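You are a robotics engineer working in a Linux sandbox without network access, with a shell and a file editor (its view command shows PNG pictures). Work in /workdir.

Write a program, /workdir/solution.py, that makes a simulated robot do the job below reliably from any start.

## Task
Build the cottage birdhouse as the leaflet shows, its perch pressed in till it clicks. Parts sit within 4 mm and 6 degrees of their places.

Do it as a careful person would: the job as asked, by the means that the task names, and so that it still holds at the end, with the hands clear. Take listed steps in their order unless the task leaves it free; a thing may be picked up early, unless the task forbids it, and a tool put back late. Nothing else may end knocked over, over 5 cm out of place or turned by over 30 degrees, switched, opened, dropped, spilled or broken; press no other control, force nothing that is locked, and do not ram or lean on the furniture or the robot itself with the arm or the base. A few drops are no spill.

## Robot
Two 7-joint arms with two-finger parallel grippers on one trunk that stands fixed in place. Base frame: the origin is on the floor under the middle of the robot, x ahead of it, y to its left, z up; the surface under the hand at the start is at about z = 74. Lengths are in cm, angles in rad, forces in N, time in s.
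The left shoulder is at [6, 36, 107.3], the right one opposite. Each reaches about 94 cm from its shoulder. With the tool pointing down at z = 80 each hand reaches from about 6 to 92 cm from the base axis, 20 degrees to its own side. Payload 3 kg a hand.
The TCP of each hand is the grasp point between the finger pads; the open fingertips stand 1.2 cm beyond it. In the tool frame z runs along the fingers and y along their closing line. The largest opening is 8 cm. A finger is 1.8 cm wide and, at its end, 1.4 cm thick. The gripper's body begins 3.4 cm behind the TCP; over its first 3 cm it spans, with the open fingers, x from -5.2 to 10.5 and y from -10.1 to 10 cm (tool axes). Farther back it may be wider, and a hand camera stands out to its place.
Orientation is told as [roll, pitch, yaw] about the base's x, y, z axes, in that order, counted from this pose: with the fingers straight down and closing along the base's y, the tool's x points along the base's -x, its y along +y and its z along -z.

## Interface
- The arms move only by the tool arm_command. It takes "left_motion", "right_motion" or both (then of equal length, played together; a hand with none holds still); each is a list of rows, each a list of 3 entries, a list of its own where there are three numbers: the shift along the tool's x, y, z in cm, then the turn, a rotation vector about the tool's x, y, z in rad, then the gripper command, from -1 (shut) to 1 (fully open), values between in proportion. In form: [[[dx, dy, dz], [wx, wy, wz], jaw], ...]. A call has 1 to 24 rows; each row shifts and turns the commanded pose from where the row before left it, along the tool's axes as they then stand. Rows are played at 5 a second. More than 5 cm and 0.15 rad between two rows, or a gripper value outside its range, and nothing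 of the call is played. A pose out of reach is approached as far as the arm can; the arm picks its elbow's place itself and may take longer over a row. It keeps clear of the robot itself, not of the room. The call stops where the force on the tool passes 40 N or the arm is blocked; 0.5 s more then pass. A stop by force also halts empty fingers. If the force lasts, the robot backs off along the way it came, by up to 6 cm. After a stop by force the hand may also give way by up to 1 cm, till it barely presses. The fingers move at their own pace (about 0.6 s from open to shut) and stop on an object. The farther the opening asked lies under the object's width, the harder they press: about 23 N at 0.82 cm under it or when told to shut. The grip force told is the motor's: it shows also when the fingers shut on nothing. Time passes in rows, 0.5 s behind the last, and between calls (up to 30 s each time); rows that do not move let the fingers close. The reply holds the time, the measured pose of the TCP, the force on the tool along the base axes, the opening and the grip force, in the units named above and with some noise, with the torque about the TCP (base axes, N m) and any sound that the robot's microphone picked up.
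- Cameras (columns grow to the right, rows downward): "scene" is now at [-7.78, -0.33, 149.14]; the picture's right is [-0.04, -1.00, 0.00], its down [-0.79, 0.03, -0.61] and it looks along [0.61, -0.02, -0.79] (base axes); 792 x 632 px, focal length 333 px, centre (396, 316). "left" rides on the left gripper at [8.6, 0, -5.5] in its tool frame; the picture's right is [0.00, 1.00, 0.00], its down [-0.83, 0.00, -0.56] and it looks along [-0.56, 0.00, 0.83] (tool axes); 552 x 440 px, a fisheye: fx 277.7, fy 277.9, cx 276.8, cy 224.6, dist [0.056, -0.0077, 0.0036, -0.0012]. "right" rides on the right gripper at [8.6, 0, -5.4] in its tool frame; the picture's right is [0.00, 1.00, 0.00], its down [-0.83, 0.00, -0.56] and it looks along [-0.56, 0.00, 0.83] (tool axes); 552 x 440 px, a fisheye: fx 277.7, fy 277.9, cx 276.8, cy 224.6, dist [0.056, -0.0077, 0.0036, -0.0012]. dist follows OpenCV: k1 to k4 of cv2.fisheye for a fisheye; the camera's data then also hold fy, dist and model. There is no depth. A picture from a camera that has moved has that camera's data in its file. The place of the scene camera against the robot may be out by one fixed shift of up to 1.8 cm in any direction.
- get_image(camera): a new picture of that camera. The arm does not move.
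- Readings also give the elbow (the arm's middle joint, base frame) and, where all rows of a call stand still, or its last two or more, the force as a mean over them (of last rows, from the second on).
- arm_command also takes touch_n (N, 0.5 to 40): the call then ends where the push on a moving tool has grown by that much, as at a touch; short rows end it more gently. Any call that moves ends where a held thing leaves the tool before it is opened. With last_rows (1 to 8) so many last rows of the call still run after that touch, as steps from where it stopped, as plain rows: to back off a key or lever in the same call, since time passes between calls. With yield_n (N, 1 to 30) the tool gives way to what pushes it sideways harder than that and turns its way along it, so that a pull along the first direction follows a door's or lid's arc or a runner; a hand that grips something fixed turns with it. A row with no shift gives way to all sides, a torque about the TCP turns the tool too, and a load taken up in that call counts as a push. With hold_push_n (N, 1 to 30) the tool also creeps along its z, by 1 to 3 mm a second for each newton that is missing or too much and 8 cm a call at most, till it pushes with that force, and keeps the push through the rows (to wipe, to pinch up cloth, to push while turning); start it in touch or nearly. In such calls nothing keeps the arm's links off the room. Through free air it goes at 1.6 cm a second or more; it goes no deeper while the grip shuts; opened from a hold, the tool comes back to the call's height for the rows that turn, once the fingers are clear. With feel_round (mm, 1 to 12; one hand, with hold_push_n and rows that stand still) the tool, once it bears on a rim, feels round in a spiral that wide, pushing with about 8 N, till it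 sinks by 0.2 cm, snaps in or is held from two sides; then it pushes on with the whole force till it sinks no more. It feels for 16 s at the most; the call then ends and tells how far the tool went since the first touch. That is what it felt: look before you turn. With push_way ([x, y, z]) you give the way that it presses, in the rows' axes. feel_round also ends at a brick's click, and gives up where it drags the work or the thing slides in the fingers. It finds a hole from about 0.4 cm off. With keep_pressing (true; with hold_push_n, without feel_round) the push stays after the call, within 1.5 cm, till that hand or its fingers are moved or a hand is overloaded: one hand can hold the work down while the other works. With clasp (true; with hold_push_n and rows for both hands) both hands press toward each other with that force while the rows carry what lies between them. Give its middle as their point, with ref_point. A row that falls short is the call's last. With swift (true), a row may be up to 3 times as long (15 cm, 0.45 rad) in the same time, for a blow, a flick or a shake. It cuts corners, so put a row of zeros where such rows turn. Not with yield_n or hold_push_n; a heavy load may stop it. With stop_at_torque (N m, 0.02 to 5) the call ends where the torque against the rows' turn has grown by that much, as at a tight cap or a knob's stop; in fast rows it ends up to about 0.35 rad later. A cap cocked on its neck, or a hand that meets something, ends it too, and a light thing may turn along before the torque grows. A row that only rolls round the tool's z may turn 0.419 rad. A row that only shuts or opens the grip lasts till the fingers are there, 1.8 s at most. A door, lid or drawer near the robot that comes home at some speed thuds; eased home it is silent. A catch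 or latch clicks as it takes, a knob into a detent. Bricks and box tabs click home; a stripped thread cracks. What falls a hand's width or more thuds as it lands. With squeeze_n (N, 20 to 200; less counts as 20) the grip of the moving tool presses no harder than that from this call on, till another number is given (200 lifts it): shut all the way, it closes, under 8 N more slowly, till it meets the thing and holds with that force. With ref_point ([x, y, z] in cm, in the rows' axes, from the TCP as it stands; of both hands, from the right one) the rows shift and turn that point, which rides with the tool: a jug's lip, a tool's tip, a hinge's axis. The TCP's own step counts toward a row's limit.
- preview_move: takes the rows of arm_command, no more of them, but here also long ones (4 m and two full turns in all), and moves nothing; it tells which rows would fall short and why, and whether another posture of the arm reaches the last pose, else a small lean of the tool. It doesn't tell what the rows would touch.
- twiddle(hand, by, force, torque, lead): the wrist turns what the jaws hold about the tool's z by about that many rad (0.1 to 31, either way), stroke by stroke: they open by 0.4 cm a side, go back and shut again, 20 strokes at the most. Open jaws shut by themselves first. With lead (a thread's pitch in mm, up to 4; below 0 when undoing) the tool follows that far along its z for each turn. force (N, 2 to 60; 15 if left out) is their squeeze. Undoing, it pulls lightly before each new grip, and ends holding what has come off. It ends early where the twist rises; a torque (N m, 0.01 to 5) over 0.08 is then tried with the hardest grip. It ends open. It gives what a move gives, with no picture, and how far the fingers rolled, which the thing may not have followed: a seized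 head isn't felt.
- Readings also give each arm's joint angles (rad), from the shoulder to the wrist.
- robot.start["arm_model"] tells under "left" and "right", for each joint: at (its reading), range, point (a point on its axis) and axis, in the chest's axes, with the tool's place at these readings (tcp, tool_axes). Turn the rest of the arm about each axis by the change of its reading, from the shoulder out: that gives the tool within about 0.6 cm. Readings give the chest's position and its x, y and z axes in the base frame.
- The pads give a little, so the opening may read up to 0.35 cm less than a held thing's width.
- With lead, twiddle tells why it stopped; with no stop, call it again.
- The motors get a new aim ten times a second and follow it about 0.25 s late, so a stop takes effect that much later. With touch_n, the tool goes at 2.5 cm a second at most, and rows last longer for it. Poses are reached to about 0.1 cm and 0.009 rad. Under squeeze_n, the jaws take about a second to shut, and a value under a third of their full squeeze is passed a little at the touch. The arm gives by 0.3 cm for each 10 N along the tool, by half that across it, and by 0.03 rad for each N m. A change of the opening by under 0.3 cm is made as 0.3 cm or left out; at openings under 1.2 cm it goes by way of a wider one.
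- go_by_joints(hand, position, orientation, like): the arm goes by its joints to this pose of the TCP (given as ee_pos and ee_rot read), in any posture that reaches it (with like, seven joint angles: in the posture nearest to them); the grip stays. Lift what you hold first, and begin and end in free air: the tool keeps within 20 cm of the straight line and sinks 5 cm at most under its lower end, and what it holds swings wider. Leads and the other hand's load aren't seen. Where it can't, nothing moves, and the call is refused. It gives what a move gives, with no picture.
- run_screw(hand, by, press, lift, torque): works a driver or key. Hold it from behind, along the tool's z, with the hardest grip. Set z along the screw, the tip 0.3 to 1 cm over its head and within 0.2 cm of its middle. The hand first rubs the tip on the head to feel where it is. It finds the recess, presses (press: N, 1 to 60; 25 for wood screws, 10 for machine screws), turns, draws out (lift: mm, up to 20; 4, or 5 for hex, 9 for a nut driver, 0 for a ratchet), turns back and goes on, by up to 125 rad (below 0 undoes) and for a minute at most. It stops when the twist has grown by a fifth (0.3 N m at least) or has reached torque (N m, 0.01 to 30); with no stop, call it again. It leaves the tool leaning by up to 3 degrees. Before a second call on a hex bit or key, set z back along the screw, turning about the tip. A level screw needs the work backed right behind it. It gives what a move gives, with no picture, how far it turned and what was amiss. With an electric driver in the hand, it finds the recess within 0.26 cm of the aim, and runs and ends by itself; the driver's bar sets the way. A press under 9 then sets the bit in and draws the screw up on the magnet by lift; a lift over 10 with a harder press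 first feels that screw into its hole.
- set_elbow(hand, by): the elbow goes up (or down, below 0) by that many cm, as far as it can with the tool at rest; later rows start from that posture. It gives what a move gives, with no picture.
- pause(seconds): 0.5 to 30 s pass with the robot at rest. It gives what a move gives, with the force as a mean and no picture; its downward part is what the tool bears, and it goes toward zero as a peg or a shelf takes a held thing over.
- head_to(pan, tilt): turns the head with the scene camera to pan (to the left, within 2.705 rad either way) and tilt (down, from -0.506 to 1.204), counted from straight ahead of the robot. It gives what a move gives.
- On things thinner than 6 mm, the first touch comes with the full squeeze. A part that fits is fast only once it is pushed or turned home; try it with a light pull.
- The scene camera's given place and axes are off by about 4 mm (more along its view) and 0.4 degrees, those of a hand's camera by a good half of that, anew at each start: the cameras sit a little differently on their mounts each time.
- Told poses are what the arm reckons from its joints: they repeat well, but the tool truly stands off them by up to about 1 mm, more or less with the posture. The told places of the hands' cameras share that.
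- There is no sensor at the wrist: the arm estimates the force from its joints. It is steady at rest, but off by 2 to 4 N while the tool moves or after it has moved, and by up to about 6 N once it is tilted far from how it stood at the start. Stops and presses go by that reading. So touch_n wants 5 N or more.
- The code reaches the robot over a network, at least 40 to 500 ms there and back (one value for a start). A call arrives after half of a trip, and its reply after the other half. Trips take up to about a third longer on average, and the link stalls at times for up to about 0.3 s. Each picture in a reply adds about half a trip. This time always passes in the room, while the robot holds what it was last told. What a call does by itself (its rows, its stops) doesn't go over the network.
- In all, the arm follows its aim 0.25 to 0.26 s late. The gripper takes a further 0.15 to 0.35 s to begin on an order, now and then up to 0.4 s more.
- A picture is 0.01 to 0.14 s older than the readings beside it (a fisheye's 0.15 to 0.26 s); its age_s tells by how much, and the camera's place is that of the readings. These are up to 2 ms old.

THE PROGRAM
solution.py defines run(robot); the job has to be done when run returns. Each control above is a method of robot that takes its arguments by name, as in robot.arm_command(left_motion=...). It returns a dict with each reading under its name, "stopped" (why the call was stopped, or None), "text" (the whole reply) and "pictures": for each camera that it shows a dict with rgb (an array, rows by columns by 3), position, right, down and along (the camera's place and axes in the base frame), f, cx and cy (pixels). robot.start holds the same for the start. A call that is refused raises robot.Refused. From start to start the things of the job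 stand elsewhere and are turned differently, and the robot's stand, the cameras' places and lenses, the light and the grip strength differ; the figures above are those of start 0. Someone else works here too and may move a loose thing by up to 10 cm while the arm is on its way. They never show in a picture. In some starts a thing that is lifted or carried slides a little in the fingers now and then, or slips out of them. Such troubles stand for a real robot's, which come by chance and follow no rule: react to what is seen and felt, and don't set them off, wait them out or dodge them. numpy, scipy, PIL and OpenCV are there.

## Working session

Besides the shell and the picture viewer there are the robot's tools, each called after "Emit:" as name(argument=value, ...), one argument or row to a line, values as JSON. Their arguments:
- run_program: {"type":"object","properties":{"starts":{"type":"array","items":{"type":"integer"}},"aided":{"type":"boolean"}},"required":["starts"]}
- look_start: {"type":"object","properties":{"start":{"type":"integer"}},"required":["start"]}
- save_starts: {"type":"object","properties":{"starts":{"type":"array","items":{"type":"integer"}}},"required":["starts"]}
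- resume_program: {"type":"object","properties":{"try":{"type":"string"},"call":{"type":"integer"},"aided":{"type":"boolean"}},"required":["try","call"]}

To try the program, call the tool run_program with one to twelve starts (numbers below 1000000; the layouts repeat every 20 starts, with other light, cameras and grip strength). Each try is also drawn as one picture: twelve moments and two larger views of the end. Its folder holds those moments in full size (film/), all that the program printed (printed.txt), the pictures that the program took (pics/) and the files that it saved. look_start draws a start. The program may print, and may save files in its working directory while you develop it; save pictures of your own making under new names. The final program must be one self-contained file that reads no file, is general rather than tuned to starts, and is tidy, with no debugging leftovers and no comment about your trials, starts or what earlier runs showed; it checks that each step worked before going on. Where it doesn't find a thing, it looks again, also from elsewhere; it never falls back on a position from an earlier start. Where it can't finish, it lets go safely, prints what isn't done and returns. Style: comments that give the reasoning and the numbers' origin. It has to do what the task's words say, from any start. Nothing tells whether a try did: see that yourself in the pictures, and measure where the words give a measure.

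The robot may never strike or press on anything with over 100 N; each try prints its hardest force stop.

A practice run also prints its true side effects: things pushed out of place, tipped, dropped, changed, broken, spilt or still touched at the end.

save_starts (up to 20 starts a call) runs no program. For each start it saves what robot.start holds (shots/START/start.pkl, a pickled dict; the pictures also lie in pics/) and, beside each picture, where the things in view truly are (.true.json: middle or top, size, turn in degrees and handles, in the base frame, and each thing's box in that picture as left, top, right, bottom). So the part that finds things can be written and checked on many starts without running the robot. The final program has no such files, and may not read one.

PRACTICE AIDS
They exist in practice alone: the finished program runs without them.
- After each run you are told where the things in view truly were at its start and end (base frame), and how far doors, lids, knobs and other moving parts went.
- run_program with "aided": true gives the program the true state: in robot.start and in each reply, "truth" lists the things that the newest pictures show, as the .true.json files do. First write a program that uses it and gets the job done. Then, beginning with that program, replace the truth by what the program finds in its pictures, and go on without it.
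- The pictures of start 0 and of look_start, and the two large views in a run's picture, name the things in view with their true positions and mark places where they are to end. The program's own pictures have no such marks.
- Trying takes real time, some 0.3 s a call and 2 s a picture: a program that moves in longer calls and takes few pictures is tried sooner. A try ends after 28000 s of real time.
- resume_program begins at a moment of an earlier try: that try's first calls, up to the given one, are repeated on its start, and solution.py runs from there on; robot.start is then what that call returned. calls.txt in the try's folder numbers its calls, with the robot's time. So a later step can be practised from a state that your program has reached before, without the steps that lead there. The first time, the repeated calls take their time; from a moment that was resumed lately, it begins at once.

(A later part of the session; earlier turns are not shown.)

```bash
cd /workdir; cat src/10_geom.py src/20_kit.py src/30_vision.py
```

```text
"""Builds the cottage birdhouse in the order of its leaflet.

Every joint of the kit has about 0.5 mm of play a side, less than the arms and their cameras are good for as they
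come. So each part is found by fitting a model of its edges to the hand cameras' pictures, is measured again in the
fingers together with its seat, and is then tried gently until it goes in.

Lengths are in cm, angles in rad, forces in N. Poses are 4 x 4 matrices in the robot's base frame.
"""
import collections
import functools
import itertools

import cv2
import numpy as np
from scipy.spatial import ConvexHull
from scipy.spatial.distance import cdist
from scipy.spatial.transform import Rotation

_DBG = {}  #dbg
def dbg(*a): print('   .', *a)  #dbg
DEG = np.pi / 180
X, Y, Z = np.eye(3)
TABLE = 74.0                                 # height of the table's top, as the robot's description gives it
BLOCK = 2.2                                  # thickness of the base and of the racks


class Trouble(Exception):
    """A step did not work out; the message says how."""


class Lost(Trouble):
    """A thing is not where it was thought to be. It counts as lost till it has been found again."""

    def __init__(self, thing, how='is not where it should be'):
        super().__init__(f'the {thing.name} {how}')
        thing.lost = True


class OutOfReach(Trouble):
    """There is no way to take a thing as it lies."""


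# ---------------------------------------------------------------------------------------------------------- poses

def shift(x=0.0, y=0.0, z=0.0):
    T = np.eye(4)
    T[:3, 3] = x, y, z
    return T


def turn(axis, angle=1.0):
    T = np.eye(4)
    T[:3, :3] = cv2.Rodrigues(np.asarray(axis, float) * angle)[0]
    return T


def step(d):
    """The pose for six numbers: a shift and a rotation vector."""
    T = turn(d[3:6])
    T[:3, 3] = d[:3]
    return T


def rotvec(T):
    return Rotation.from_matrix(T[:3, :3]).as_rotvec()


def inv(T):
    U = np.eye(4)
    U[:3, :3] = T[:3, :3].T
    U[:3, 3] = -U[:3, :3] @ T[:3, 3]
    return U


def carry(T, points):
    return np.asarray(points, float) @ T[:3, :3].T + T[:3, 3]


def unit(v):
    return v / np.linalg.norm(v, axis=-1, keepdims=True)


def flat(x, y, z, yaw=0.0):
    """The pose of something that stands level."""
    return shift(x, y, z) @ turn(Z, yaw)


def frame(origin, axes):
    """The pose with this origin and these three axes, which may have been rounded."""
    T = shift(*origin)
    T[:3, :3] = Rotation.from_matrix(np.transpose(axes)).as_matrix()
    return T


def yaw_of(T):
    return np.arctan2(T[1, 0], T[0, 0])


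def wrap(angle, period=2 * np.pi):
    return (angle + period / 2) % period - period / 2


def apart(A, B):
    """Distance and angle between two poses."""
    return np.linalg.norm(A[:3, 3] - B[:3, 3]), np.linalg.norm(rotvec(inv(A) @ B))


def within(points, bounds, margin):
    return ((points > bounds[0] + margin) & (points < bounds[1] - margin)).all()


def about(point, T):
    """The turn T, made about a point."""
    return shift(*point) @ T @ shift(*-np.asarray(point, float))


def raised(T, height):
    return shift(z=height) @ T


def upright(T, like):
    """The pose with the place and the yaw of T, but tilted as `like` is."""
    U = turn(Z, yaw_of(T @ inv(like))) @ like
    U[:3, 3] = T[:3, 3]
    return U


DOWN = np.diag([-1.0, 1.0, -1.0, 1.0])       # the tool's axes with the fingers down and closing along y


def tool_at(point, yaw, lean=0.0):
    """A tool pose. The camera trails the heading `yaw`; with a positive `lean` the wrist leans toward that heading,
    which lifts the camera and makes it look more steeply down."""
    return flat(*point, yaw) @ turn(Y, lean) @ DOWN


# --------------------------------------------------------------------------------------------------------- shapes

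def box(x0, x1, y0, y1, z0, z1):
    return np.array(list(itertools.product((x0, x1), (y0, y1), (z0, z1))), float)


def ring(radius, n=32):
    a = (np.arange(n) + 0.5) * 2 * np.pi / n
    return radius * np.column_stack([np.cos(a), np.sin(a)])


def rectangle(w, h):
    return np.array([[-w, -h], [w, -h], [w, h], [-w, h]]) / 2


def prism(outline, z0, z1):
    return np.array([[x, y, z] for x, y in outline for z in (z0, z1)], float)


def plate(outline, y0, y1):
    """An outline in x and z, drawn out along y."""
    return prism(outline, y0, y1)[:, [0, 2, 1]]


def ellipsoid(middle, radii, lean=0.0):
    rings = [[*(p * np.cos(a)), np.sin(a)] for a in np.linspace(-1.4, 1.4, 9) for p in ring(1.0, 20)]
    return carry(shift(*middle) @ turn(Y, lean), np.array(rings) * radii)


def along(a, b, spacing):
    """Points spread over a segment, clear of its ends, where edges round off in a picture."""
    length = np.linalg.norm(b - a)
    n = max(int(round(length / spacing)), min(int(length / 0.11), 6), 1)       # short edges have to count, too
    return a + (b - a) * ((np.arange(n) + 0.5) / n)[:, None]


class Solid:
    """A convex solid, given by its corners and kept as the planes that bound it."""

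    def __init__(self, corners):
        self.hull = ConvexHull(corners)
        self.corners = np.asarray(corners, float)
        planes = np.unique(self.hull.equations.round(6), axis=0)
        self.normals, self.offsets = planes[:, :3], planes[:, 3]

    def distance(self, points):
        """Signed distance; off an edge or corner it is too small, which errs on the safe side."""
        return (points @ self.normals.T + self.offsets).max(axis=1)

    def hides(self, eye, points, grow):
        """Which of the sight lines from `eye` to the points pass through the solid, grown by `grow`?"""
        start = self.normals @ eye + self.offsets - grow
        rate = (points - eye) @ self.normals.T
        rate[np.abs(rate) < 1e-9] = 1e-9
        t = -start / rate
        enters = np.where(rate < 0, t, 0.0).max(axis=1)
        leaves = np.where(rate > 0, t, 1.0).min(axis=1)
        return np.maximum(enters, 0.0) < np.minimum(leaves, 1.0)

    def edges(self):
        """Each edge as its two ends and the normals of the faces that meet there."""
        hull = self.hull
        for i, j in ((i, j) for i in range(len(hull.simplices)) for j in hull.neighbors[i] if i < j):
            n1, n2 = hull.equations[i, :3], hull.equations[j, :3]
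            if n1 @ n2 < 0.9999:
                a, b = np.intersect1d(hull.simplices[i], hull.simplices[j])
                yield self.corners[a], self.corners[b], n1, n2


class Shape:
    """A kind of thing, made of convex solids, with points on its edges for fitting it to pictures.

    `tones` names, for all solids or for each, picture channels in which it is brighter than what lies round it.
    Each of the `marks` is a loop drawn on a face: (pose of that face, outline, channel, +1 if the inside is the
    brighter, else -1). `colour` is what it is sought by, `turns` leave it the same, `extras` are solids without edges.
    """

    def __init__(self, name, solids, tones=None, marks=(), colour=None, turns=(np.eye(4),), extras=(), spacing=0.25):
        self.name, self.turns = name, turns
        self.solids = [Solid(s) for s in (*solids, *extras)]
        self.corners = np.vstack([*solids, *extras])
        self.middle = (self.corners.min(axis=0) + self.corners.max(axis=0)) / 2
        self.radius = np.linalg.norm(self.corners - self.middle, axis=1).max()
        self.patches = [(colour, solids)]    # its colours, the hindmost first
        self.rests = [self.resting(np.eye(4))]                     # how it lies on the table, but for place and yaw
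        self.falls = []                      # and how else it may lie after a fall
        self.yaws = np.arange(0, 360 / len(turns), 15) * DEG
        self.grasps, self.handles, self.stock = [], [], []
        self.mistakes = []                   # turns that leave it so much the same that they pass from afar
        rows, channels = [], []
        for solid, tone in zip(self.solids, [tones] * len(solids) if isinstance(tones, str) else tones or ()):
            for a, b, n1, n2 in solid.edges():
                points = along(a, b, spacing)
                for other in self.solids:
                    if other is not solid:   # where two solids join there is no edge to see
                        for nudge in (n1 - n2, n2 - n1):
                            points = points[other.distance(points + 0.02 * nudge) > 0]
                rows += [[*p, *(b - a), *n1, *n2, 0] for p in points]
                channels += [tone] * len(points)
        for face, outline, channel, sign in marks:
            loop = carry(face, np.column_stack([outline, np.zeros(len(outline))]))
            for a, b in zip(loop, np.roll(loop, -1, axis=0)):
                points = along(a, b, spacing)
                rows += [[*p, *(b - a), *face[:3, 2], *np.cross(b - a, face[:3, 2]), sign] for p in points]
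                channels += [channel] * len(points)
        rows = np.array(rows).reshape(-1, 13)
        self.points, self.face1, self.mark = rows[:, 0:3], rows[:, 6:9], rows[:, 12]
        self.tangent, self.face2 = unit(rows[:, 3:6]), unit(rows[:, 9:12])
        self.tones = np.array(channels)

    def resting(self, T):
        return raised(T, TABLE - carry(T, self.corners)[:, 2].min())

    def skin(self):
        """Points all over the surface, for asking how near it comes to something else."""
        spacing, points = np.clip(self.radius / 12, 0.5, 1.2), []
        for solid in self.solids:
            for a, b, c in solid.corners[solid.hull.simplices]:
                n = int(np.ceil(max(np.linalg.norm(e) for e in (b - a, c - a, c - b)) / spacing))
                points += [a + (b - a) * i / n + (c - a) * j / n for i in range(n + 1) for j in range(n + 1 - i)]
        points = np.array(points)
        return np.vstack([points[np.unique(np.round(points / (0.8 * spacing)), axis=0, return_index=True)[1]],
                          self.corners])

    def distance(self, points, limit):
        """The least distance of the points from the shape, as far as that is under `limit`."""
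        low, high = self.corners.min(axis=0) - limit, self.corners.max(axis=0) + limit
        points = points[((points > low) & (points < high)).all(axis=1)]
        return min([limit] + [s.distance(points).min() for s in self.solids if len(points)])

    def hides(self, eye, points, grow):
        return np.any([s.hides(eye, points, grow) for s in self.solids], axis=0)


def gap(shape, pose, other, other_pose, limit):
    """The room between two shapes, as far as that is under `limit`."""
    if np.linalg.norm(carry(pose, shape.middle) - carry(other_pose, other.middle)) > shape.radius + other.radius + limit:
        return limit
    T = inv(other_pose) @ pose
    return min(other.distance(carry(T, shape.skin), limit), shape.distance(carry(inv(T), other.corners), limit))


def levelled(shape, pose):
    """The nearest pose in which the shape lies on the table, the base or a rack. If that is 5 mm off or more, it leans
    on something, and the pose is left as it is."""
    poses = [flat(*pose[:2, 3], height, yaw_of(pose @ inv(rest @ T))) @ rest @ T
             for rest in shape.rests + shape.falls for T in shape.turns for height in (0, BLOCK)]
    errors = [np.abs(carry(T - pose, shape.corners)).max() for T in poses]
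    return poses[np.argmin(errors)] if min(errors) < 0.5 else pose


def leans(shape, pose):
    return levelled(shape, pose) is pose


# A way to hold a thing: the tool's pose in its frame, its width there, the opening to come with, how much worse it is.
Grasp = collections.namedtuple('Grasp', 'tool width opening cost', defaults=(0,))


class Thing:
    """Something in the room. Its pose is kept in the frame of its holder: the base, an arm, or the room (None)."""

    def __init__(self, shape, local, holder=None):
        self.shape, self.name, self.local, self.holder = shape, shape.name, local, holder
        self.seat = local                    # where it belongs in its holder
        self.origin = self.goal = None       # once it is picked up: the pose that it had, and the one it is to have
        self.lost = False

    @property
    def pose(self):
        return self.local if self.holder is None else self.holder.pose @ self.local

    @property
    def middle(self):
        return carry(self.pose, self.shape.middle)

    @property
    def carrier(self):
        """What holds its holder."""
        return getattr(self.holder, 'holder', None)

    def put(self, pose, holder=None):
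        self.local, self.holder = pose if holder is None else inv(holder.pose) @ pose, holder


# -------------------------------------------------------------------------------------------------------- the kit
# All sizes were measured in close pictures of the parts.

FRONT = turn(X, 90 * DEG)                    # a face that looks along -y, with its outline in x and z
SLOPE = np.tan(40 * DEG)                     # pitch of the gables and the roof
HALF_TURNS, QUARTER_TURNS, ANY_TURN = ([turn(Z, 2 * np.pi * k / n) for k in range(n)] for n in (2, 4, 12))

# The base, about the middle of its top. Its front, with the cake and the fences, is toward -y.
HOUSE = shift(0, 2.5, 0)                     # middle of the house and of the nest's hole
CAKE_HOLE = shift(0, -7.7, 0)
SOCKETS = [shift(x, y, 0) for y in (7.5, -2.5) for x in (5.5, -5.5)]
SLOTS = [shift(x, -8.3, 0) for x in (6.0, -6.0)]
BASE = Shape('base', [box(-10, 10, -10.3, 10.3, -BLOCK, 0)], marks=[
    (np.eye(4), rectangle(20, 20.6), 'G', 1), (HOUSE, ring(2.29, 48), 'G', -1), (CAKE_HOLE, ring(1.59, 36), 'G', -1),
    *[(T, rectangle(1.3, 1.3), 'G', -1) for T in SOCKETS], *[(T, rectangle(6.1, 0.7), 'G', -1) for T in SLOTS]],
    colour='green')
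# It is too wide for the jaws, so they reach into its two round holes and hold the wood between them.
BASE.grasps = [Grasp(tool_at((0, -3.05, 0.05), yaw), 6.56, 7.9) for yaw in (0, np.pi)]

# The cake and the plug, about the middle of their feet. The fingertips stay above the depth of their holes.
WELL = 1.4


def stub(radius):
    """A cylinder 3 cm high with chamfers of 1 mm."""
    return [np.vstack([prism(ring(radius), 0.1, 2.9), prism(ring(radius - 0.1), 0, 3)])]


CAKE = Shape('seed cake', stub(1.5), 'yellow warm', [(shift(z=3), ring(1.12), 'white', 1)], turns=ANY_TURN, spacing=0.15)
CAKE.patches = [('yellow', [prism(ring(1.5, 12), 0, 3)]), ('seed', [prism(ring(1.3, 12), 2.9, 3)])]
CAKE.grasps = [Grasp(tool_at((0, 0, 2.85), 0), 3.0, 4.6)]
PLUG = Shape('nest plug', stub(2.2), 'warm', [(shift(z=3), ring(1.92), 'R', -1)], turns=ANY_TURN)
PLUG.patches = [('cork', [prism(ring(2.2, 12), 0, 3)]), ('peat', [prism(ring(1.8, 12), 2.9, 3)])]
PLUG.grasps = [Grasp(tool_at((0, 0, 2.85), 0), 4.4, 6.0)]

# A post, about the middle of its shoulder: a core that runs on as the tenon, and four ribs with grooves between.
POST_TOP, TENON = 10.6, 1.2
POST = Shape('corner post', [box(-0.6, 0.6, -0.6, 0.6, -TENON, POST_TOP)] + [
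    box(0.35 * x, 1.1 * x, 0.35 * y, 1.1 * y, 0, POST_TOP) for x in (-1, 1) for y in (-1, 1)],
< truncated lines 362-418 >
...0.82, 0.82)),
              ellipsoid((-2.05, 0, 2.65), (1.0, 0.45, 0.36))]
FINCH = Shape('finch', FINCH_BODY + [prism(ring(0.7, 16), 0, 0.8), prism(ring(0.3, 12), -PEG, 0.1)],
              ['yellow unblue'] * 3 + ['R unblue'] * 2, spacing=0.15)
FINCH.patches = [('yellow', FINCH_BODY)]
# It lies on a flank and is held from head to tail, at its longest: the jaws squeeze it out if they are 5 mm off that.
# A hand that leans toward its back by 45 degrees has it upright when it leans the other way.
ON_FLANK = [turn(X, roll * DEG) for roll in (90, -90)]
FINCH.grasps = [Grasp(shift(-0.35, 0, 2.45) @ inv(T) @ tool_at((0, -0.2 * side, 0.7), -90 * side * DEG, 45 * DEG), 4.75, 6.4)
                for T, side in zip(ON_FLANK, (1, -1))]
# If it has come to rest on breast and peg, it is held by its flanks, and the hand halves that tilt.
ON_BREAST = turn(Y, 63 * DEG)
FINCH.grasps.append(Grasp(tool_at((0, 0, 1.95), 0, -32 * DEG), 1.8, 3.4))
# Just to move it, it may also be held from peg to back.
FINCH.handles = [Grasp(shift(*point) @ inv(T) @ tool_at((0, 0, 0.45), (yaw + half) * DEG), width, width + 1.6, cost)
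                 for half in (0, 180) for point, turns, yaw, width, cost in (
                     ((-0.35, 0, 2.45), ON_FLANK, 90, 4.75, 0), ((-0.1, 0, 1.4), ON_FLANK, 0, 5.4, 2),
                     ((-0.2, 0, 2.1), [ON_BREAST], 0, 1.8, 0)) for T in turns]
# Once it stands on the ridge it is turned from above, by its flanks.
FINCH_TWIST = [Grasp(tool_at((0, 0, 2.3), yaw), 1.8, 3.4) for yaw in (0, np.pi)]

# The room that the finished house takes up, in the base's frame.
HOUSE_SPACE = Shape('house', [BASE.corners, box(-9, 9, -9, 10, 0, 19)])

FINCH.rests = [raised(T, TABLE + 0.9) for T in ON_FLANK] + [raised(ON_BREAST, TABLE + 1.1)]
BASE.mistakes = QUARTER_TURNS[1:]
FINCH.mistakes = [about((0, 0, 1.85), turn(axis, np.pi)) for axis in (X, Y, Z)]
PERCH.mistakes = [about((0, y, 0), turn(Z, np.pi)) for y in (-1.5, -1.9)]
CAKE.mistakes = PLUG.mistakes = [about((0, 0, 1.5), turn(Y, np.pi))]
POST.mistakes = [about((0, 0, POST_TOP / 2), turn(Y, np.pi))]
for part, tumbles in ((CAKE, (2 * Y, 4 * Y)), (PLUG, (2 * Y, 4 * Y)), (POST, (2 * Y, 4 * Y)), (FENCE, (2 * X, 2 * Y)),
                      (WINDOW, (2 * X, 2 * Y, 4 * Y)), (GABLE, (2 * X, 2 * Y)), (ENTRANCE, (-2 * X, 2 * X, 2 * Y, -2 * Y))):
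    part.falls = [part.resting(turn(axis, 45 * DEG)) for axis in tumbles]


def rack(name, outline, stock):
    """A wooden rack, about its middle on the table, with the (shape, pose) of each part that stands in it."""
    block = box(*outline, 0, BLOCK)
    shape = Shape(name, [block], marks=[(shift(z=BLOCK), np.array(outline)[[[0, 2], [1, 2], [1, 3], [0, 3]]], 'R', 1)])
    shape.patches = [('rack', [block]), (stock[0][0].patches[0][0], [carry(T, part.corners) for part, T in stock])]
    shape.stock = stock
    return shape


POST_RACK = rack('rack of the posts', (-2.5, 2.5, -11.5, 11.5), [(POST, shift(0, y, 2.1)) for y in (-8.7, -2.9, 2.9, 8.7)])
WALL_RACK = rack('rack of the walls', (-6.1, 6.1, -11.5, 11.5), [
    (part, shift(0, y, 0.8)) for part, y in ((WINDOW, -9), (WINDOW, -3), (ENTRANCE, 3), (GABLE, 9))])
FENCE_RACK = rack('rack of the fences', (-4.15, 10.7, -4.75, 4.75), [(FENCE, shift(0, y, 0.6)) for y in (-2.6, 2.6)])

FENCE_RACK.mistakes = HALF_TURNS[1:]

# The leaflet faces the robot and leans back from its foot by 30 degrees. The table stands square to the robot.
LEAFLET = Shape('leaflet', [prism([(0, 0), (15, 0), (15, 27), (0, 0.5)], -21, 21)[:, [2, 0, 1]]], colour='white')
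LEAFLET.yaws = np.array([-100, -90, -80]) * DEG
TABLE_SIZE = (72, 126)

# The hand, in the tool's frame (z along the fingers): body, the box on one side, camera and its stalk, wrist.
HAND_SOLIDS = [np.vstack([box(-1.9, 1.9, -10.1, 10.1, -11.2, -3.4), box(-3.2, 3.2, -3.2, 3.2, -11.2, -9.0)]),
               box(-5.2, -2.5, -1.8, 1.8, -8.5, -4.8),
               plate([(7.4, -6.7), (9.7, -5.2), (11.4, -7.3), (9.2, -8.9)], -1.5, 1.5),
               plate([(2.5, -9.4), (8.5, -7.0), (8.5, -8.2), (2.5, -10.6)], -0.6, 0.6),
               prism(ring(5.0, 12), -26, -11.2)]
HAND, PALM = Shape('hand', HAND_SOLIDS), Shape('palm', HAND_SOLIDS[:1])


@functools.lru_cache(maxsize=None)
def fingers(opening):
    """Each finger is a straight end with the pad, and a root that slants outward."""
    end = box(-0.9, 0.9, 0, 1.4, -1.0, 1.2)
    root = np.vstack([box(-0.95, 0.95, 0.7, 1.5, -1.0, -0.9), box(-1.05, 1.05, 1.0, 2.65, -3.5, -3.0)])
    return Shape('fingers', [(s + [0, opening / 2, 0]) * [1, side, 1] for side in (-1, 1) for s in (end, root)])


def handles(shape, points, yaws, width, back):
    """Ways to hold a shape only to move it: at each point from all round the closing line, as far as the hand's body
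    clears it. The TCP stays `back` short of the point, which keeps the fingertips off what the shape lies on."""
    tools = [tool_at(point, yaw * DEG, lean * DEG) @ shift(z=-back)
             for point in points for yaw in yaws for lean in range(-180, 180, 45)]
    return [Grasp(T, width, min(width + 1.6, 7.4)) for T in tools if gap(HAND, T, shape, np.eye(4), 1) > 0.3]


# A hand that leans by 45 degrees, first one way and then the other, gives a thing a quarter turn. Its fingertips then
# reach 1.5 below the TCP.
CAKE.handles = CAKE.grasps + handles(CAKE, [(0, 0, 1.5)], [0], 3.0, 0.3)
PLUG.handles = PLUG.grasps + handles(PLUG, [(0, 0, 1.5)], [0], 4.4, 0.3)
POST.handles = handles(POST, [(0, 0, z) for z in (POST_TOP - 2, 6, 2)], [0], 2.2, 0.75)
FENCE.handles = FENCE.grasps + handles(FENCE, [(0, 0, 3.0)], [90], 6.0, 1.8) + handles(FENCE, [(0, 0, 3.0)], [90], 6.0, 1.0)
for part, half, eaves, yaws in ((WINDOW, 4.35, 11, [0]), (GABLE, 4.85, 12, [0]), (ENTRANCE, 4.85, 12, [0, 180])):
    rim = [(side * (half - 1.4), 0, z) for side in (-1, 1) for z in (eaves - 1.4, eaves / 2, 1.4)]
    part.handles = part.grasps + handles(part, rim, yaws, 0.6, 0)

# ------------------------------------------------------------------------------------------------------- pictures

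class View:
    """One picture with its camera."""

    def __init__(self, picture):
        self.rgb = picture['rgb'].astype(np.float32)
        self.light = (self.rgb / self.rgb.mean()) ** 2.2           # only in linear light does blur leave edges in place
        self.focal = np.array([picture['f'], picture.get('fy', picture['f'])])
        self.centre = np.array([picture['cx'], picture['cy']]) - 0.5   # told from the first pixel's corner
        self.dist = picture['dist'] if picture.get('model') == 'fisheye' else None
        self.pose = frame(picture['position'], [picture[k] for k in ('right', 'down', 'along')])
        self.screens = []                    # (shape, pose) of what rides with the camera and blocks its view
        self.arm = self.tool = self.search = None
        self.channels = {}

    def pixels(self, points):
        """Where points, given in the camera's frame, fall in the picture."""
        xy, z = points[..., :2], points[..., 2:]
        if self.dist is None:
            return self.centre + self.focal * xy / np.maximum(z, 1e-3)
        r = np.linalg.norm(xy, axis=-1, keepdims=True) + 1e-9
        angle = np.minimum(np.arctan2(r, z), 1.5)
        return self.centre + self.focal * xy / r * angle * np.polyval([*self.dist[::-1], 1.0], angle ** 2)

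    def project(self, points):
        return self.pixels(carry(inv(self.pose), points))

    def sight(self, uv):
        """The direction, in the room, in which a pixel looks."""
        xy = (uv - self.centre) / self.focal
        if self.dist is not None:
            r = angle = np.linalg.norm(xy) + 1e-9
            for _ in range(5):
                angle = r / np.polyval([*self.dist[::-1], 1.0], angle ** 2)
            xy = xy / r * np.tan(min(angle, 1.5))
        return self.pose[:3, :3] @ unit(np.array([*xy, 1.0]))

    def shows(self, uv, margin=3):
        """Which pixels lie in the picture? A fisheye's corners are black beyond 1.07 rad from its axis."""
        size = np.array(self.rgb.shape[1::-1])
        inside = ((uv >= margin) & (uv < size - 1 - margin)).all(axis=-1)
        if self.dist is not None:
            inside &= np.linalg.norm((uv - self.centre) / self.focal, axis=-1) < 1.1
        return inside

    def channel(self, name):
        if name not in self.channels:
            mixes = {'R': (1, 0, 0), 'G': (0, 1, 0), 'white': (0, 0, 1), 'blue': (-1, 0, 1), 'yellow': (0.5, 0.5, -0.4),
                     'red': (0.6, -1.2, 0), 'warm': (1, -1, 0), 'unblue': (0, 0, -1), 'grey': (0.3, 0.4, 0.3),
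                     'dark': (-0.15, -0.2, -0.15)}
            self.channels[name] = self.light @ np.array(mixes[name], np.float32)
        return self.channels[name]


def sample(image, uv):
    """The image's values at a two-dimensional array of pixel places."""
    uv = uv.astype(np.float32)
    return cv2.remap(image, uv[..., 0], uv[..., 1], cv2.INTER_CUBIC, borderMode=cv2.BORDER_REPLICATE)


class Sighting:
    """The edge points of a shape that a view should show, and where the picture has edges near them."""

    def __init__(self, view, shape, in_camera, screens, creases):
        eye = inv(in_camera)[:3, 3]
        sight = eye - shape.points
        sight /= np.linalg.norm(sight, axis=1, keepdims=True)
        facing1, facing2 = (sight * shape.face1).sum(axis=1), (sight * shape.face2).sum(axis=1)
        is_mark = shape.mark != 0
        outline = (facing1 > 0) != (facing2 > 0)
        crease = (np.minimum(facing1, facing2) > 0.15) & ((shape.face1 * shape.face2).sum(axis=1) < 0.5)
        use = np.where(is_mark, facing1 > 0.2, outline | (crease & creases))
        use &= np.abs((sight * shape.tangent).sum(axis=1)) < 0.97
        uv = view.pixels(carry(in_camera, shape.points))
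        use &= view.shows(uv) & (carry(in_camera, shape.points)[:, 2] > 1)
        k = np.flatnonzero(use)
        k = k[~shape.hides(eye, shape.points[k] + 0.03 * sight[k], -0.005)]
        for other, pose in screens:
            to_other = inv(pose) @ view.pose @ in_camera
            k = k[~other.hides(carry(to_other, eye), carry(to_other, shape.points[k]), 0.2)]
        self.view, self.points, self.tones = view, shape.points[k], shape.tones[k]
        self.k = k  #dbg
        ahead = view.pixels(carry(in_camera, self.points + 0.01 * shape.tangent[k])) - uv[k]
        ahead /= np.linalg.norm(ahead, axis=1, keepdims=True)
        outward = np.where(is_mark[k, None], shape.face2[k], shape.face1[k] + shape.face2[k])
        outward = view.pixels(carry(in_camera, self.points + 0.01 * outward)) - uv[k]
        self.normal = ahead[:, ::-1] * [1, -1]
        self.normal *= np.where((self.normal * outward).sum(axis=1) < 0, -1, 1)[:, None]
        self.sign = np.where(is_mark, shape.mark, outline)[k]      # 0: either side may be the brighter
        self.uv = uv[k]

    def search(self, reach):
        """Takes for each point the best edge within `reach` pixels across it: strong, near and the right way round."""
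        if not len(self.points):
            self.found, self.weight, self.seen = np.zeros(0, bool), np.zeros(0), self.uv
            return
        t = np.arange(-reach - 1.5, reach + 1.51, 0.5)
        line = self.uv[:, None] + t[:, None] * self.normal[:, None]
        beside = self.normal[:, None, ::-1] * [1, -1]
        drop = np.zeros((len(line), len(t) - 4))
        for tones in np.unique(self.tones):
            for signed in (True, False):
                k = np.flatnonzero((self.tones == tones) & ((self.sign != 0) == signed))
                for tone in (tones.split() if signed else ['G']) if len(k) else ():
                    profile = np.mean([sample(self.view.channel(tone), line[k] + s * beside[k]) for s in (-1, 0, 1)], axis=0)
                    change = profile[:, :-4] - profile[:, 4:]
                    drop[k] = np.maximum(drop[k], change * self.sign[k, None] if signed else np.abs(change))
        # A step is judged as the eye and the grain see it, against the brightness round it.
        drop /= 2.2 * np.maximum(sample(self.view.channel('grey'), line).mean(axis=1, keepdims=True), 0.05) ** 0.55
        t, left, middle, right = t[3:-3], drop[:, :-2], drop[:, 1:-1], drop[:, 2:]
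        merit = np.minimum(middle, 0.25) * np.exp(-0.5 * (t / reach) ** 2) * ((middle >= left) & (middle > right))
        rows, best = np.arange(len(merit)), merit.argmax(axis=1)
        left, middle, right = left[rows, best], middle[rows, best], right[rows, best]
        offset = t[best] + 0.25 * (right - left) / np.maximum(2 * middle - left - right, 1e-6)
        self.found = merit[rows, best] > 0.025                     # the grain makes steps of about 0.02
        self.weight = self.found * np.clip(middle / 0.15, 0, 1) * np.where(self.sign == 0, 0.5, 1.0)
        self.seen = self.uv + np.where(self.found, offset, 0.0)[:, None] * self.normal

    def misses(self, in_camera):
        return ((self.view.pixels(carry(in_camera, self.points)) - self.seen) * self.normal).sum(axis=1)


def align(subjects, place, spread, reaches=(8, 5, 3, 2, 2), creases=True):
    """Moves models till their edges lie on the pictures' edges.

    `subjects` lists (view, shape, screens); place(x) gives each shape's pose in its camera for the unknowns x, whose
    likely sizes are `spread`. Returns x and, for each subject, the share of its edge points that the picture bears out.
    """
    # Blur and glare make a thing look a little larger or smaller than it is. That is one more unknown for each.
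    n, spread = len(spread), np.r_[spread, [0.4] * len(subjects)]
    x = np.zeros(len(spread))
    for reach in reaches:
        sightings = [Sighting(view, shape, T, screens, creases and reach <= 2)
                     for (view, shape, screens), T in zip(subjects, place(x[:n]))]
        if sum(len(s.points) for s in sightings) < 8:
            return x[:n], np.zeros(len(subjects))
        for s in sightings:
            s.search(reach)
        weight = np.concatenate([s.weight for s in sightings])

        def misses(x):
            return np.concatenate([s.misses(T) + grown * s.sign for s, T, grown in zip(sightings, place(x[:n]), x[n:])])

        miss, start = misses(x), x.copy()
        J = np.column_stack([(misses(x + 1e-4 * e) - miss) / 1e-4 for e in np.eye(len(x))])
        for scale in (0.6, 0.4, 0.25, 0.2, 0.2):
            w = weight / (1 + ((miss + J @ (x - start)) / (scale * reach)) ** 2) ** 2
            # Neighbouring points share their errors, so each counts as if it were good to a whole pixel only.
            x = np.linalg.solve(J.T @ (w[:, None] * J) + np.diag(spread ** -2.0), J.T @ (w * (J @ start - miss)))
    _DBG['align'] = sightings, place(x[:n]), J, w; _DBG['x'] = x  #dbg
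    good = np.split(np.abs(misses(x)) < 1.0, np.cumsum([len(s.points) for s in sightings]))
    return x[:n], np.array([np.sum(s.found & ok) / max(len(ok), 20) for s, ok in zip(sightings, good)])
```

```bash
cd /workdir; sed -n 38,100p src/20_kit.py; cat src/40_find.py
```

```text
# A post, about the middle of its shoulder: a core that runs on as the tenon, and four ribs with grooves between.
POST_TOP, TENON = 10.6, 1.2
POST = Shape('corner post', [box(-0.6, 0.6, -0.6, 0.6, -TENON, POST_TOP)] + [
    box(0.35 * x, 1.1 * x, 0.35 * y, 1.1 * y, 0, POST_TOP) for x in (-1, 1) for y in (-1, 1)],
    'white', colour='white', turns=QUARTER_TURNS)
POST.grasps = [Grasp(tool_at((0, 0, POST_TOP - 1.5), 0), 2.2, 3.6)]

# The walls, about the middle of their feet, with their faces toward -y and +y.
PEAK = 16.2


def wall(half, *top):
    """A wall's plate, from half its width and the right half of its top. Its lower corners are chamfered."""
    side = [(half - 0.2, 0), (half, 0.2), *top]
    return plate(side + [(-x, z) for x, z in side], -0.3, 0.3)


GABLE_PLATE = wall(4.85, (4.85, PEAK - 4.85 * SLOPE), (0, PEAK))
GABLE = Shape('gable wall', [GABLE_PLATE], 'blue', colour='blue', turns=HALF_TURNS)
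GABLE.grasps = [Grasp(tool_at((0, 0, PEAK - 2.1), 0), 0.6, 2.6)]
BOSS = shift(0, -1.2, 6.0)                   # mouth of the perch's hole, in the boss on the entrance wall
ENTRANCE = Shape('entrance wall', [GABLE_PLATE, carry(BOSS, plate(ring(1.0, 20), 0, 1.0))], ['blue', 'R'],
                 [(BOSS @ FRONT, ring(0.35, 12), 'R', -1)])
ENTRANCE.patches = [('blue', [GABLE_PLATE])]
ENTRANCE.grasps = [Grasp(T @ GABLE.grasps[0].tool, 0.6, 2.6) for T in HALF_TURNS]
WINDOW = Shape('window wall', [wall(4.35, (4.35, 11))], 'blue', colour='blue', turns=HALF_TURNS)
# Next to the taller entrance wall in the rack, the hand's body has to lie along the slope of that wall's gable.
WINDOW.grasps = [Grasp(tool_at((0, 0, 9.7), 0), 0.6, 2.6),
                 Grasp(tool_at((-2.2, 0, 10.9), 0, -40 * DEG), 0.6, 2.6, cost=2),
                 Grasp(tool_at((2.2, 0, 10.9), 0, 40 * DEG), 0.6, 2.6, cost=4)]

# A fence, likewise. Held by its edges it faces the camera; the lean keeps the hand's body off the perch, and
# the inner finger stays 3 mm above the cake.
SLOT_DEPTH = 1.4
PICKET = np.array([(-0.525, 1.8), (0.525, 1.8), (0.525, 5.1), (0, 5.7), (-0.525, 5.1)])
FENCE = Shape('picket fence', [plate(PICKET + (x, 0), -0.3, 0.3) for x in (-2.475, -0.825, 0.825, 2.475)] + [
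    np.vstack([box(-3, 3, -0.3, 0.3, 0.1, 1.85), box(-3, 3, -0.2, 0.2, 0, 0.1)])], 'white', colour='white',
    turns=HALF_TURNS, extras=[box(-2.9, 2.9, -0.15, 0.15, 3.8, 4.5)], spacing=0.2)
FENCE.grasps = [Grasp(tool_at((0, 0, 4.8), 90 * DEG, -lean * DEG), 6.0, 7.2, cost=abs(lean - 20) / 5)
                for lean in (20, 28)]

# The perch, about the middle of its shoulder, with the tenon toward +y. It is eight-sided. The hand has to lean back
# from the wall so that its camera clears the gable; the pads' lowest corners then come to 0.12 above the table.
PERCH_HALF, PERCH_TENON = 0.6, 0.8
PERCH = Shape('perch', [plate(ring(0.65, 8), -3.8, 0), plate(ring(0.35, 16), -0.1, PERCH_TENON)], 'R warm dark',
              colour='wood', spacing=0.15)
PERCH.grasps = [Grasp(tool_at((0, -2.4, 1.0), -90 * DEG, 45 * DEG), 1.2, 2.8)]
PERCH.handles = [Grasp(tool_at((0, -1.9, 0.78), yaw * DEG), 1.2, 2.6) for yaw in (90, -90)] + [
    Grasp(tool_at((0, -1.5, 0.78), yaw * DEG), 4.6, 6.2, cost=2) for yaw in (0, 180)]

# The roof, about the hole in the top of its ridge, which runs along y.
ROOF_HIGH, ROOF_THICK = 10.0, 2.65           # from the ridge's top to the eaves, and to the top of the hollow under it
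RIDGE = box(-0.9, 0.9, -7.5, 7.5, -2.45, 0)
SLABS = [plate([(0, -ROOF_THICK), (8.45 * s, -ROOF_HIGH), (8.9 * s, -9.45), (0, -1.7)], -7.5, 7.5) for s in (-1, 1)]
ROOF = Shape('roof', [RIDGE, *SLABS], ['white', 'red', 'red'], [(np.eye(4), ring(0.35, 12), 'G', -1)], turns=HALF_TURNS)
ROOF.patches = [('red', SLABS), ('white', [RIDGE])]
ROOF.grasps = [Grasp(tool_at((0, 0, -0.6), 90 * DEG), 1.8, 3.4)]

# The finch, about the foot of its collar, with its head toward +x and its peg toward -z.
PEG = 1.3
FINCH_BODY = [ellipsoid((0, 0, 1.85), (1.78, 1.04, 1.22)), ellipsoid((1.35, 0, 3.35), (0.82, 0.82, 0.82)),
              ellipsoid((-2.05, 0, 2.65), (1.0, 0.45, 0.36))]
FINCH = Shape('finch', FINCH_BODY + [prism(ring(0.7, 16), 0, 0.8), prism(ring(0.3, 12), -PEG, 0.1)],


# -------------------------------------------------------------------------------------------------- finding things

# Each colour as ranges of log(red / green), log(blue / green) and log(green), all counted from the table's brown. That
# takes out the light's and the camera's cast. The ranges lie round what the parts show, with room for shade.
COLOURS = {'table': ((-0.16, 0.16), (-0.2, 0.2), (-1.0, 0.7)), 'green': ((-1.3, -0.65), (-0.45, 0.25), (-0.4, 3)),
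           'blue': ((-1.4, -0.65), (0.42, 1.4), (-0.4, 3)), 'white': ((-0.66, -0.18), (0.06, 0.8), (0.2, 3)),
           'red': ((0.6, 2.0), (0.1, 1.3), (-2, 1)), 'yellow': ((-0.45, 0.25), (-2.5, -0.65), (-0.3, 3)),
           'seed': ((-0.5, -0.18), (-0.45, 0.17), (0.95, 3)), 'wood': ((-0.13, 0.25), (-0.65, -0.12), (0.2, 1.4)),
           'cork': ((-0.1, 0.33), (-0.85, -0.16), (-1.5, 1.3)),
           'rack': ((-0.08, 0.3), (-0.7, -0.17), (-0.7, 1.4)), 'peat': ((-0.32, -0.03), (0.09, 0.45), (-1.3, -0.15))}


def likeness(logs, colour):
    """For each pixel, from 0 to 1, how well it agrees with a colour."""
    low, high = np.array(COLOURS[colour], np.float32).T
    return np.clip(0.5 + np.minimum(logs - low, high - logs) / np.float32([0.1, 0.12, 0.3]), 0, 1).min(axis=-1)


class Search:
    """Seeks things in one view by their colours and silhouettes."""

    def __init__(self, view, table=None):
        self.view, self.bounds, self.maps = view, table, {}
        light = cv2.GaussianBlur(view.light, (0, 0), 0.8) + 0.01
        logs = np.log(light / light[..., 1:2])[..., [0, 2, 1]]
        logs[..., 2] = np.log(light[..., 1])
        # The table's brown is the commonest one straight ahead; then its slow changes over the picture are followed.
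        uv = view.project(np.mgrid[40:90, -50:50, TABLE:TABLE + 1].reshape(3, -1).T)
        ahead = logs[tuple(uv[view.shows(uv)].astype(int).T[::-1])]
        brown = ahead[(ahead[:, 0] > 0.3) & (ahead[:, 0] < 1.3) & (ahead[:, 1] < -0.3)]
        logs -= np.median(brown, axis=0) if len(brown) else 0
        self.bare = likeness(logs, 'table')
        self.logs = logs - cv2.blur(logs * self.bare[..., None], (61, 61)) / (cv2.blur(self.bare, (61, 61))[..., None] + 0.02)
        self.open = np.ones(logs.shape[:2], np.uint8)              # the pixels that nothing else accounts for
        if table is not None:
            rim = carry(shift(*table.mean(axis=0), TABLE), np.column_stack([
                rectangle(*(np.array(TABLE_SIZE) + 3)), np.zeros(4)]))
            rim = np.vstack([along(a, b, 2.0) for a, b in zip(rim, np.roll(rim, -1, axis=0))])
            self.open = cv2.fillPoly(self.open * 0, [view.project(rim).astype(np.int32)], 1)
        self.field = self.open

    def reopen(self, known, anywhere):
        """Leaves the table to the search, or the whole picture, but for what the hand and the known things hide.
        These are given as (shape, pose)."""
        self.open = self.field | anywhere
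        for shape, pose in self.view.screens + known:
            self.cover(shape, pose)

    def like(self, colour):
        if colour not in self.maps:
            self.maps[colour] = likeness(self.logs, colour)
        return self.maps[colour]

    def table(self):
        """The table's nearest right and farthest left corner: where a rectangle of its size is most like it."""
        grid = np.stack(np.meshgrid(np.arange(10, 125.0), np.arange(-90, 90.0), [TABLE], indexing='ij'), axis=-1)[:, :, 0]
        like = sample(self.bare, self.view.project(grid)) - 0.3
        fits = cv2.matchTemplate(like, np.ones(TABLE_SIZE, np.float32), cv2.TM_CCORR)
        corner = grid[np.unravel_index(fits.argmax(), fits.shape)][:2]
        return np.array([corner, corner + TABLE_SIZE])

    def paint(self, image, outlines, value, origin=(0, 0)):
        for uv in outlines:
            cv2.fillConvexPoly(image, cv2.convexHull(np.int32(16 * (uv - origin))), value, cv2.LINE_8, 4)

    def cover(self, shape, pose):
        """Takes a known thing out of the search. Its edges are drawn piece by piece, as a fisheye bends them."""
        free = np.ones_like(self.open)
        for solid in shape.solids:
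            points = solid.corners[solid.hull.simplices]
            points = np.concatenate([points, (points + np.roll(points, 1, axis=1)) / 2], axis=1)
            self.paint(free, self.view.project(carry(pose, points)), 0)
        self.open &= cv2.erode(free, np.ones((5, 5), np.uint8))

    def overlap(self, shape, pose):
        """From 0 to 1, how well each of the shape's colours fills its silhouette and keeps within it. A second colour
        lies on top of the first, so it counts as far as the shape is seen from above."""
        above = np.clip((unit(carry(inv(pose), self.view.pose[:3, 3]) - shape.middle)[2] - 0.1) / 0.3, 0, 1)
        patches = shape.patches if above else shape.patches[:1]
        outlines = [[self.view.project(carry(pose, s)) for s in solids] for _, solids in patches]
        uv = np.vstack([uv for patch in outlines for uv in patch])
        band = int(np.clip(0.15 * np.ptp(uv, axis=0).max(), 3, 8))
        low = np.maximum(uv.min(axis=0) - band, 0).astype(int)
        high = np.minimum(uv.max(axis=0) + band + 1, self.open.shape[::-1]).astype(int)
        if (high - low < 2 * band).any():
            return 0.0
        window = np.s_[low[1]:high[1], low[0]:high[0]]
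        labels, shares, weights = np.zeros_like(self.open[window]), [], np.array([1, above][:len(patches)])
        for k, patch in enumerate(outlines):
            self.paint(labels, patch, k + 1, low)
        for k, (colour, _) in enumerate(patches):
            inside, like = np.uint8(labels == k + 1), self.like(colour)[window] * self.open[window]
            near = cv2.dilate(inside, np.ones((2 * band + 1, 2 * band + 1), np.uint8))
            area = (inside * (0.4 + 0.6 * self.open[window])).sum()            # what is hidden counts a little against
            shares.append(2 * (like * inside).sum() / (area + (like * near).sum() + 1))
        return np.prod(np.power(shares, weights / weights.sum()))

    def seeds(self, shape, rest):
        """Places to start from, under the thickest clusters of each of the shape's colours: (place, pose about it)."""
        size = 0.4 * shape.radius * self.view.focal[0] / (1.2 * (self.view.pose[2, 3] - TABLE))
        for colour, solids in shape.patches:
            middle = carry(rest, np.vstack(solids).mean(axis=0))
            dense = cv2.GaussianBlur(self.like(colour) * self.open, (0, 0), np.clip(size, 1.5, 20))
            rows, columns = np.nonzero((dense == cv2.dilate(dense, np.ones((7, 7)))) & (dense > 0.03))
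            for k in np.argsort(-dense[rows, columns])[:4]:
                sight = self.view.sight(np.array([columns[k], rows[k]]))
                if sight[2] < -0.2:
                    point = self.view.pose[:3, 3] + sight * (middle[2] - self.view.pose[2, 3]) / sight[2]
                    yield point, shift(*-middle) @ rest

    def sharpen(self, shape, pose):
        """Fits the edges of a shape that lies on the table, and of what stands in it. Returns support and pose."""
        parts, middle = [(shape, np.eye(4))] + shape.stock, carry(pose, shape.middle)

        def moved(x):
            return about(middle, flat(x[0], x[1], 0, x[2])) @ pose

        subjects = [(self.view, part, self.view.screens + [(other, pose @ U) for other, U in parts if U is not T])
                    for part, T in parts]
        x, support = align(subjects, lambda x: [inv(self.view.pose) @ moved(x) @ T for _, T in parts],
                           [0.5, 0.5, 0.1], (4, 3, 2))
        return support.mean(), moved(x)


def agreement(shape, searches, place, rest):
    """How well the shape's silhouettes agree with all the views, from 0 to 1."""
    if shape is LEAFLET and np.abs(wrap(yaw_of(place) - shape.yaws)).min() > 10 * DEG:
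        return 0.0
    if searches[0].bounds is not None and not within(carry(place @ rest, shape.corners)[:, :2], searches[0].bounds, -3):
        return 0.0
    return np.sqrt(np.mean([search.overlap(shape, place @ rest) ** 2 for search in searches]))


def climb(shape, searches, place, rest, freedoms):
    """Moves `place` along and about some of its six axes to where the agreement peaks: (agreement, place, rest)."""
    best, axes = agreement(shape, searches, place, rest), np.diag([1.0] * 3 + [1 / shape.radius] * 3)[list(freedoms)]
    # The longest stride is about the pitch of a rack, where the agreement has false peaks.
    for stride in np.array([0.45, 0.16, 0.08, 0.04, 0.45, 0.08, 0.04, 0.02]) * max(shape.radius, 4):
        for _ in range(6):
            better, moved = max(((agreement(shape, searches, place @ step(d), rest), place @ step(d))
                                 for d in stride * np.vstack([axes, -axes])), key=lambda m: m[0])
            if better <= best:
                break
            best, place = better, moved
    return best, place, rest


def candidates(shape, searches, rests, count):
    """Where the shape may lie in one of these ways, the likeliest first: (agreement, place, pose about that place)."""
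    starts = []
    for point, rest in (seed for search in searches for rest in rests for seed in search.seeds(shape, rest)):
        tries = [flat(*point, yaw) for yaw in (shape.yaws if abs(rest[2, 2]) > 0.99 else np.arange(0, 360, 15) * DEG)]
        starts += sorted(((agreement(shape, searches, place, rest), place, rest) for place in tries),
                         key=lambda t: -t[0])[:3]
    return sorted((climb(shape, searches, place, rest, (0, 1, 5))
                   for best, place, rest in sorted(starts, key=lambda t: -t[0])[:count] if best), key=lambda t: -t[0])


def find(shape, searches):
    """The pose in which the shape, lying as it was laid out, best matches all the views; None if it matches none well."""
    for _, place, rest in candidates(shape, searches, shape.rests, 10)[:1]:
        search = max(searches, key=lambda s: s.overlap(shape, place @ rest))
        overlap = search.overlap(shape, place @ rest)
        if overlap < 0.45 or shape is LEAFLET:
            return place @ rest if overlap >= 0.45 else None
        # Some silhouettes hardly change with a quarter or half turn, as the base's and the perch's. The edges decide.
        tries = [place @ T @ rest for T in QUARTER_TURNS if search.overlap(shape, place @ T @ rest) > 0.8 * overlap]
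        return max((search.sharpen(shape, T) for T in tries), key=lambda t: t[0])[1]
    return None


def find_fallen(shape, searches):
    """Poses in which a shape may have come to rest after a fall: for each of its sides the best at which it lies on
    the table, the best on the base or a rack, and the one that it reaches from there if it is free to lean."""
    found = [best for rest in shape.rests + shape.falls for height in (0, BLOCK)
             for best in candidates(shape, searches, [raised(rest, height)], 3)[:1]]
    found = sorted(found, key=lambda t: -t[0])[:5]
    found += [climb(shape, searches, place, rest, range(6)) for _, place, rest in found]
    return [place @ rest for best, place, rest in found if best > 0.75 * max(f[0] for f in found)]
```

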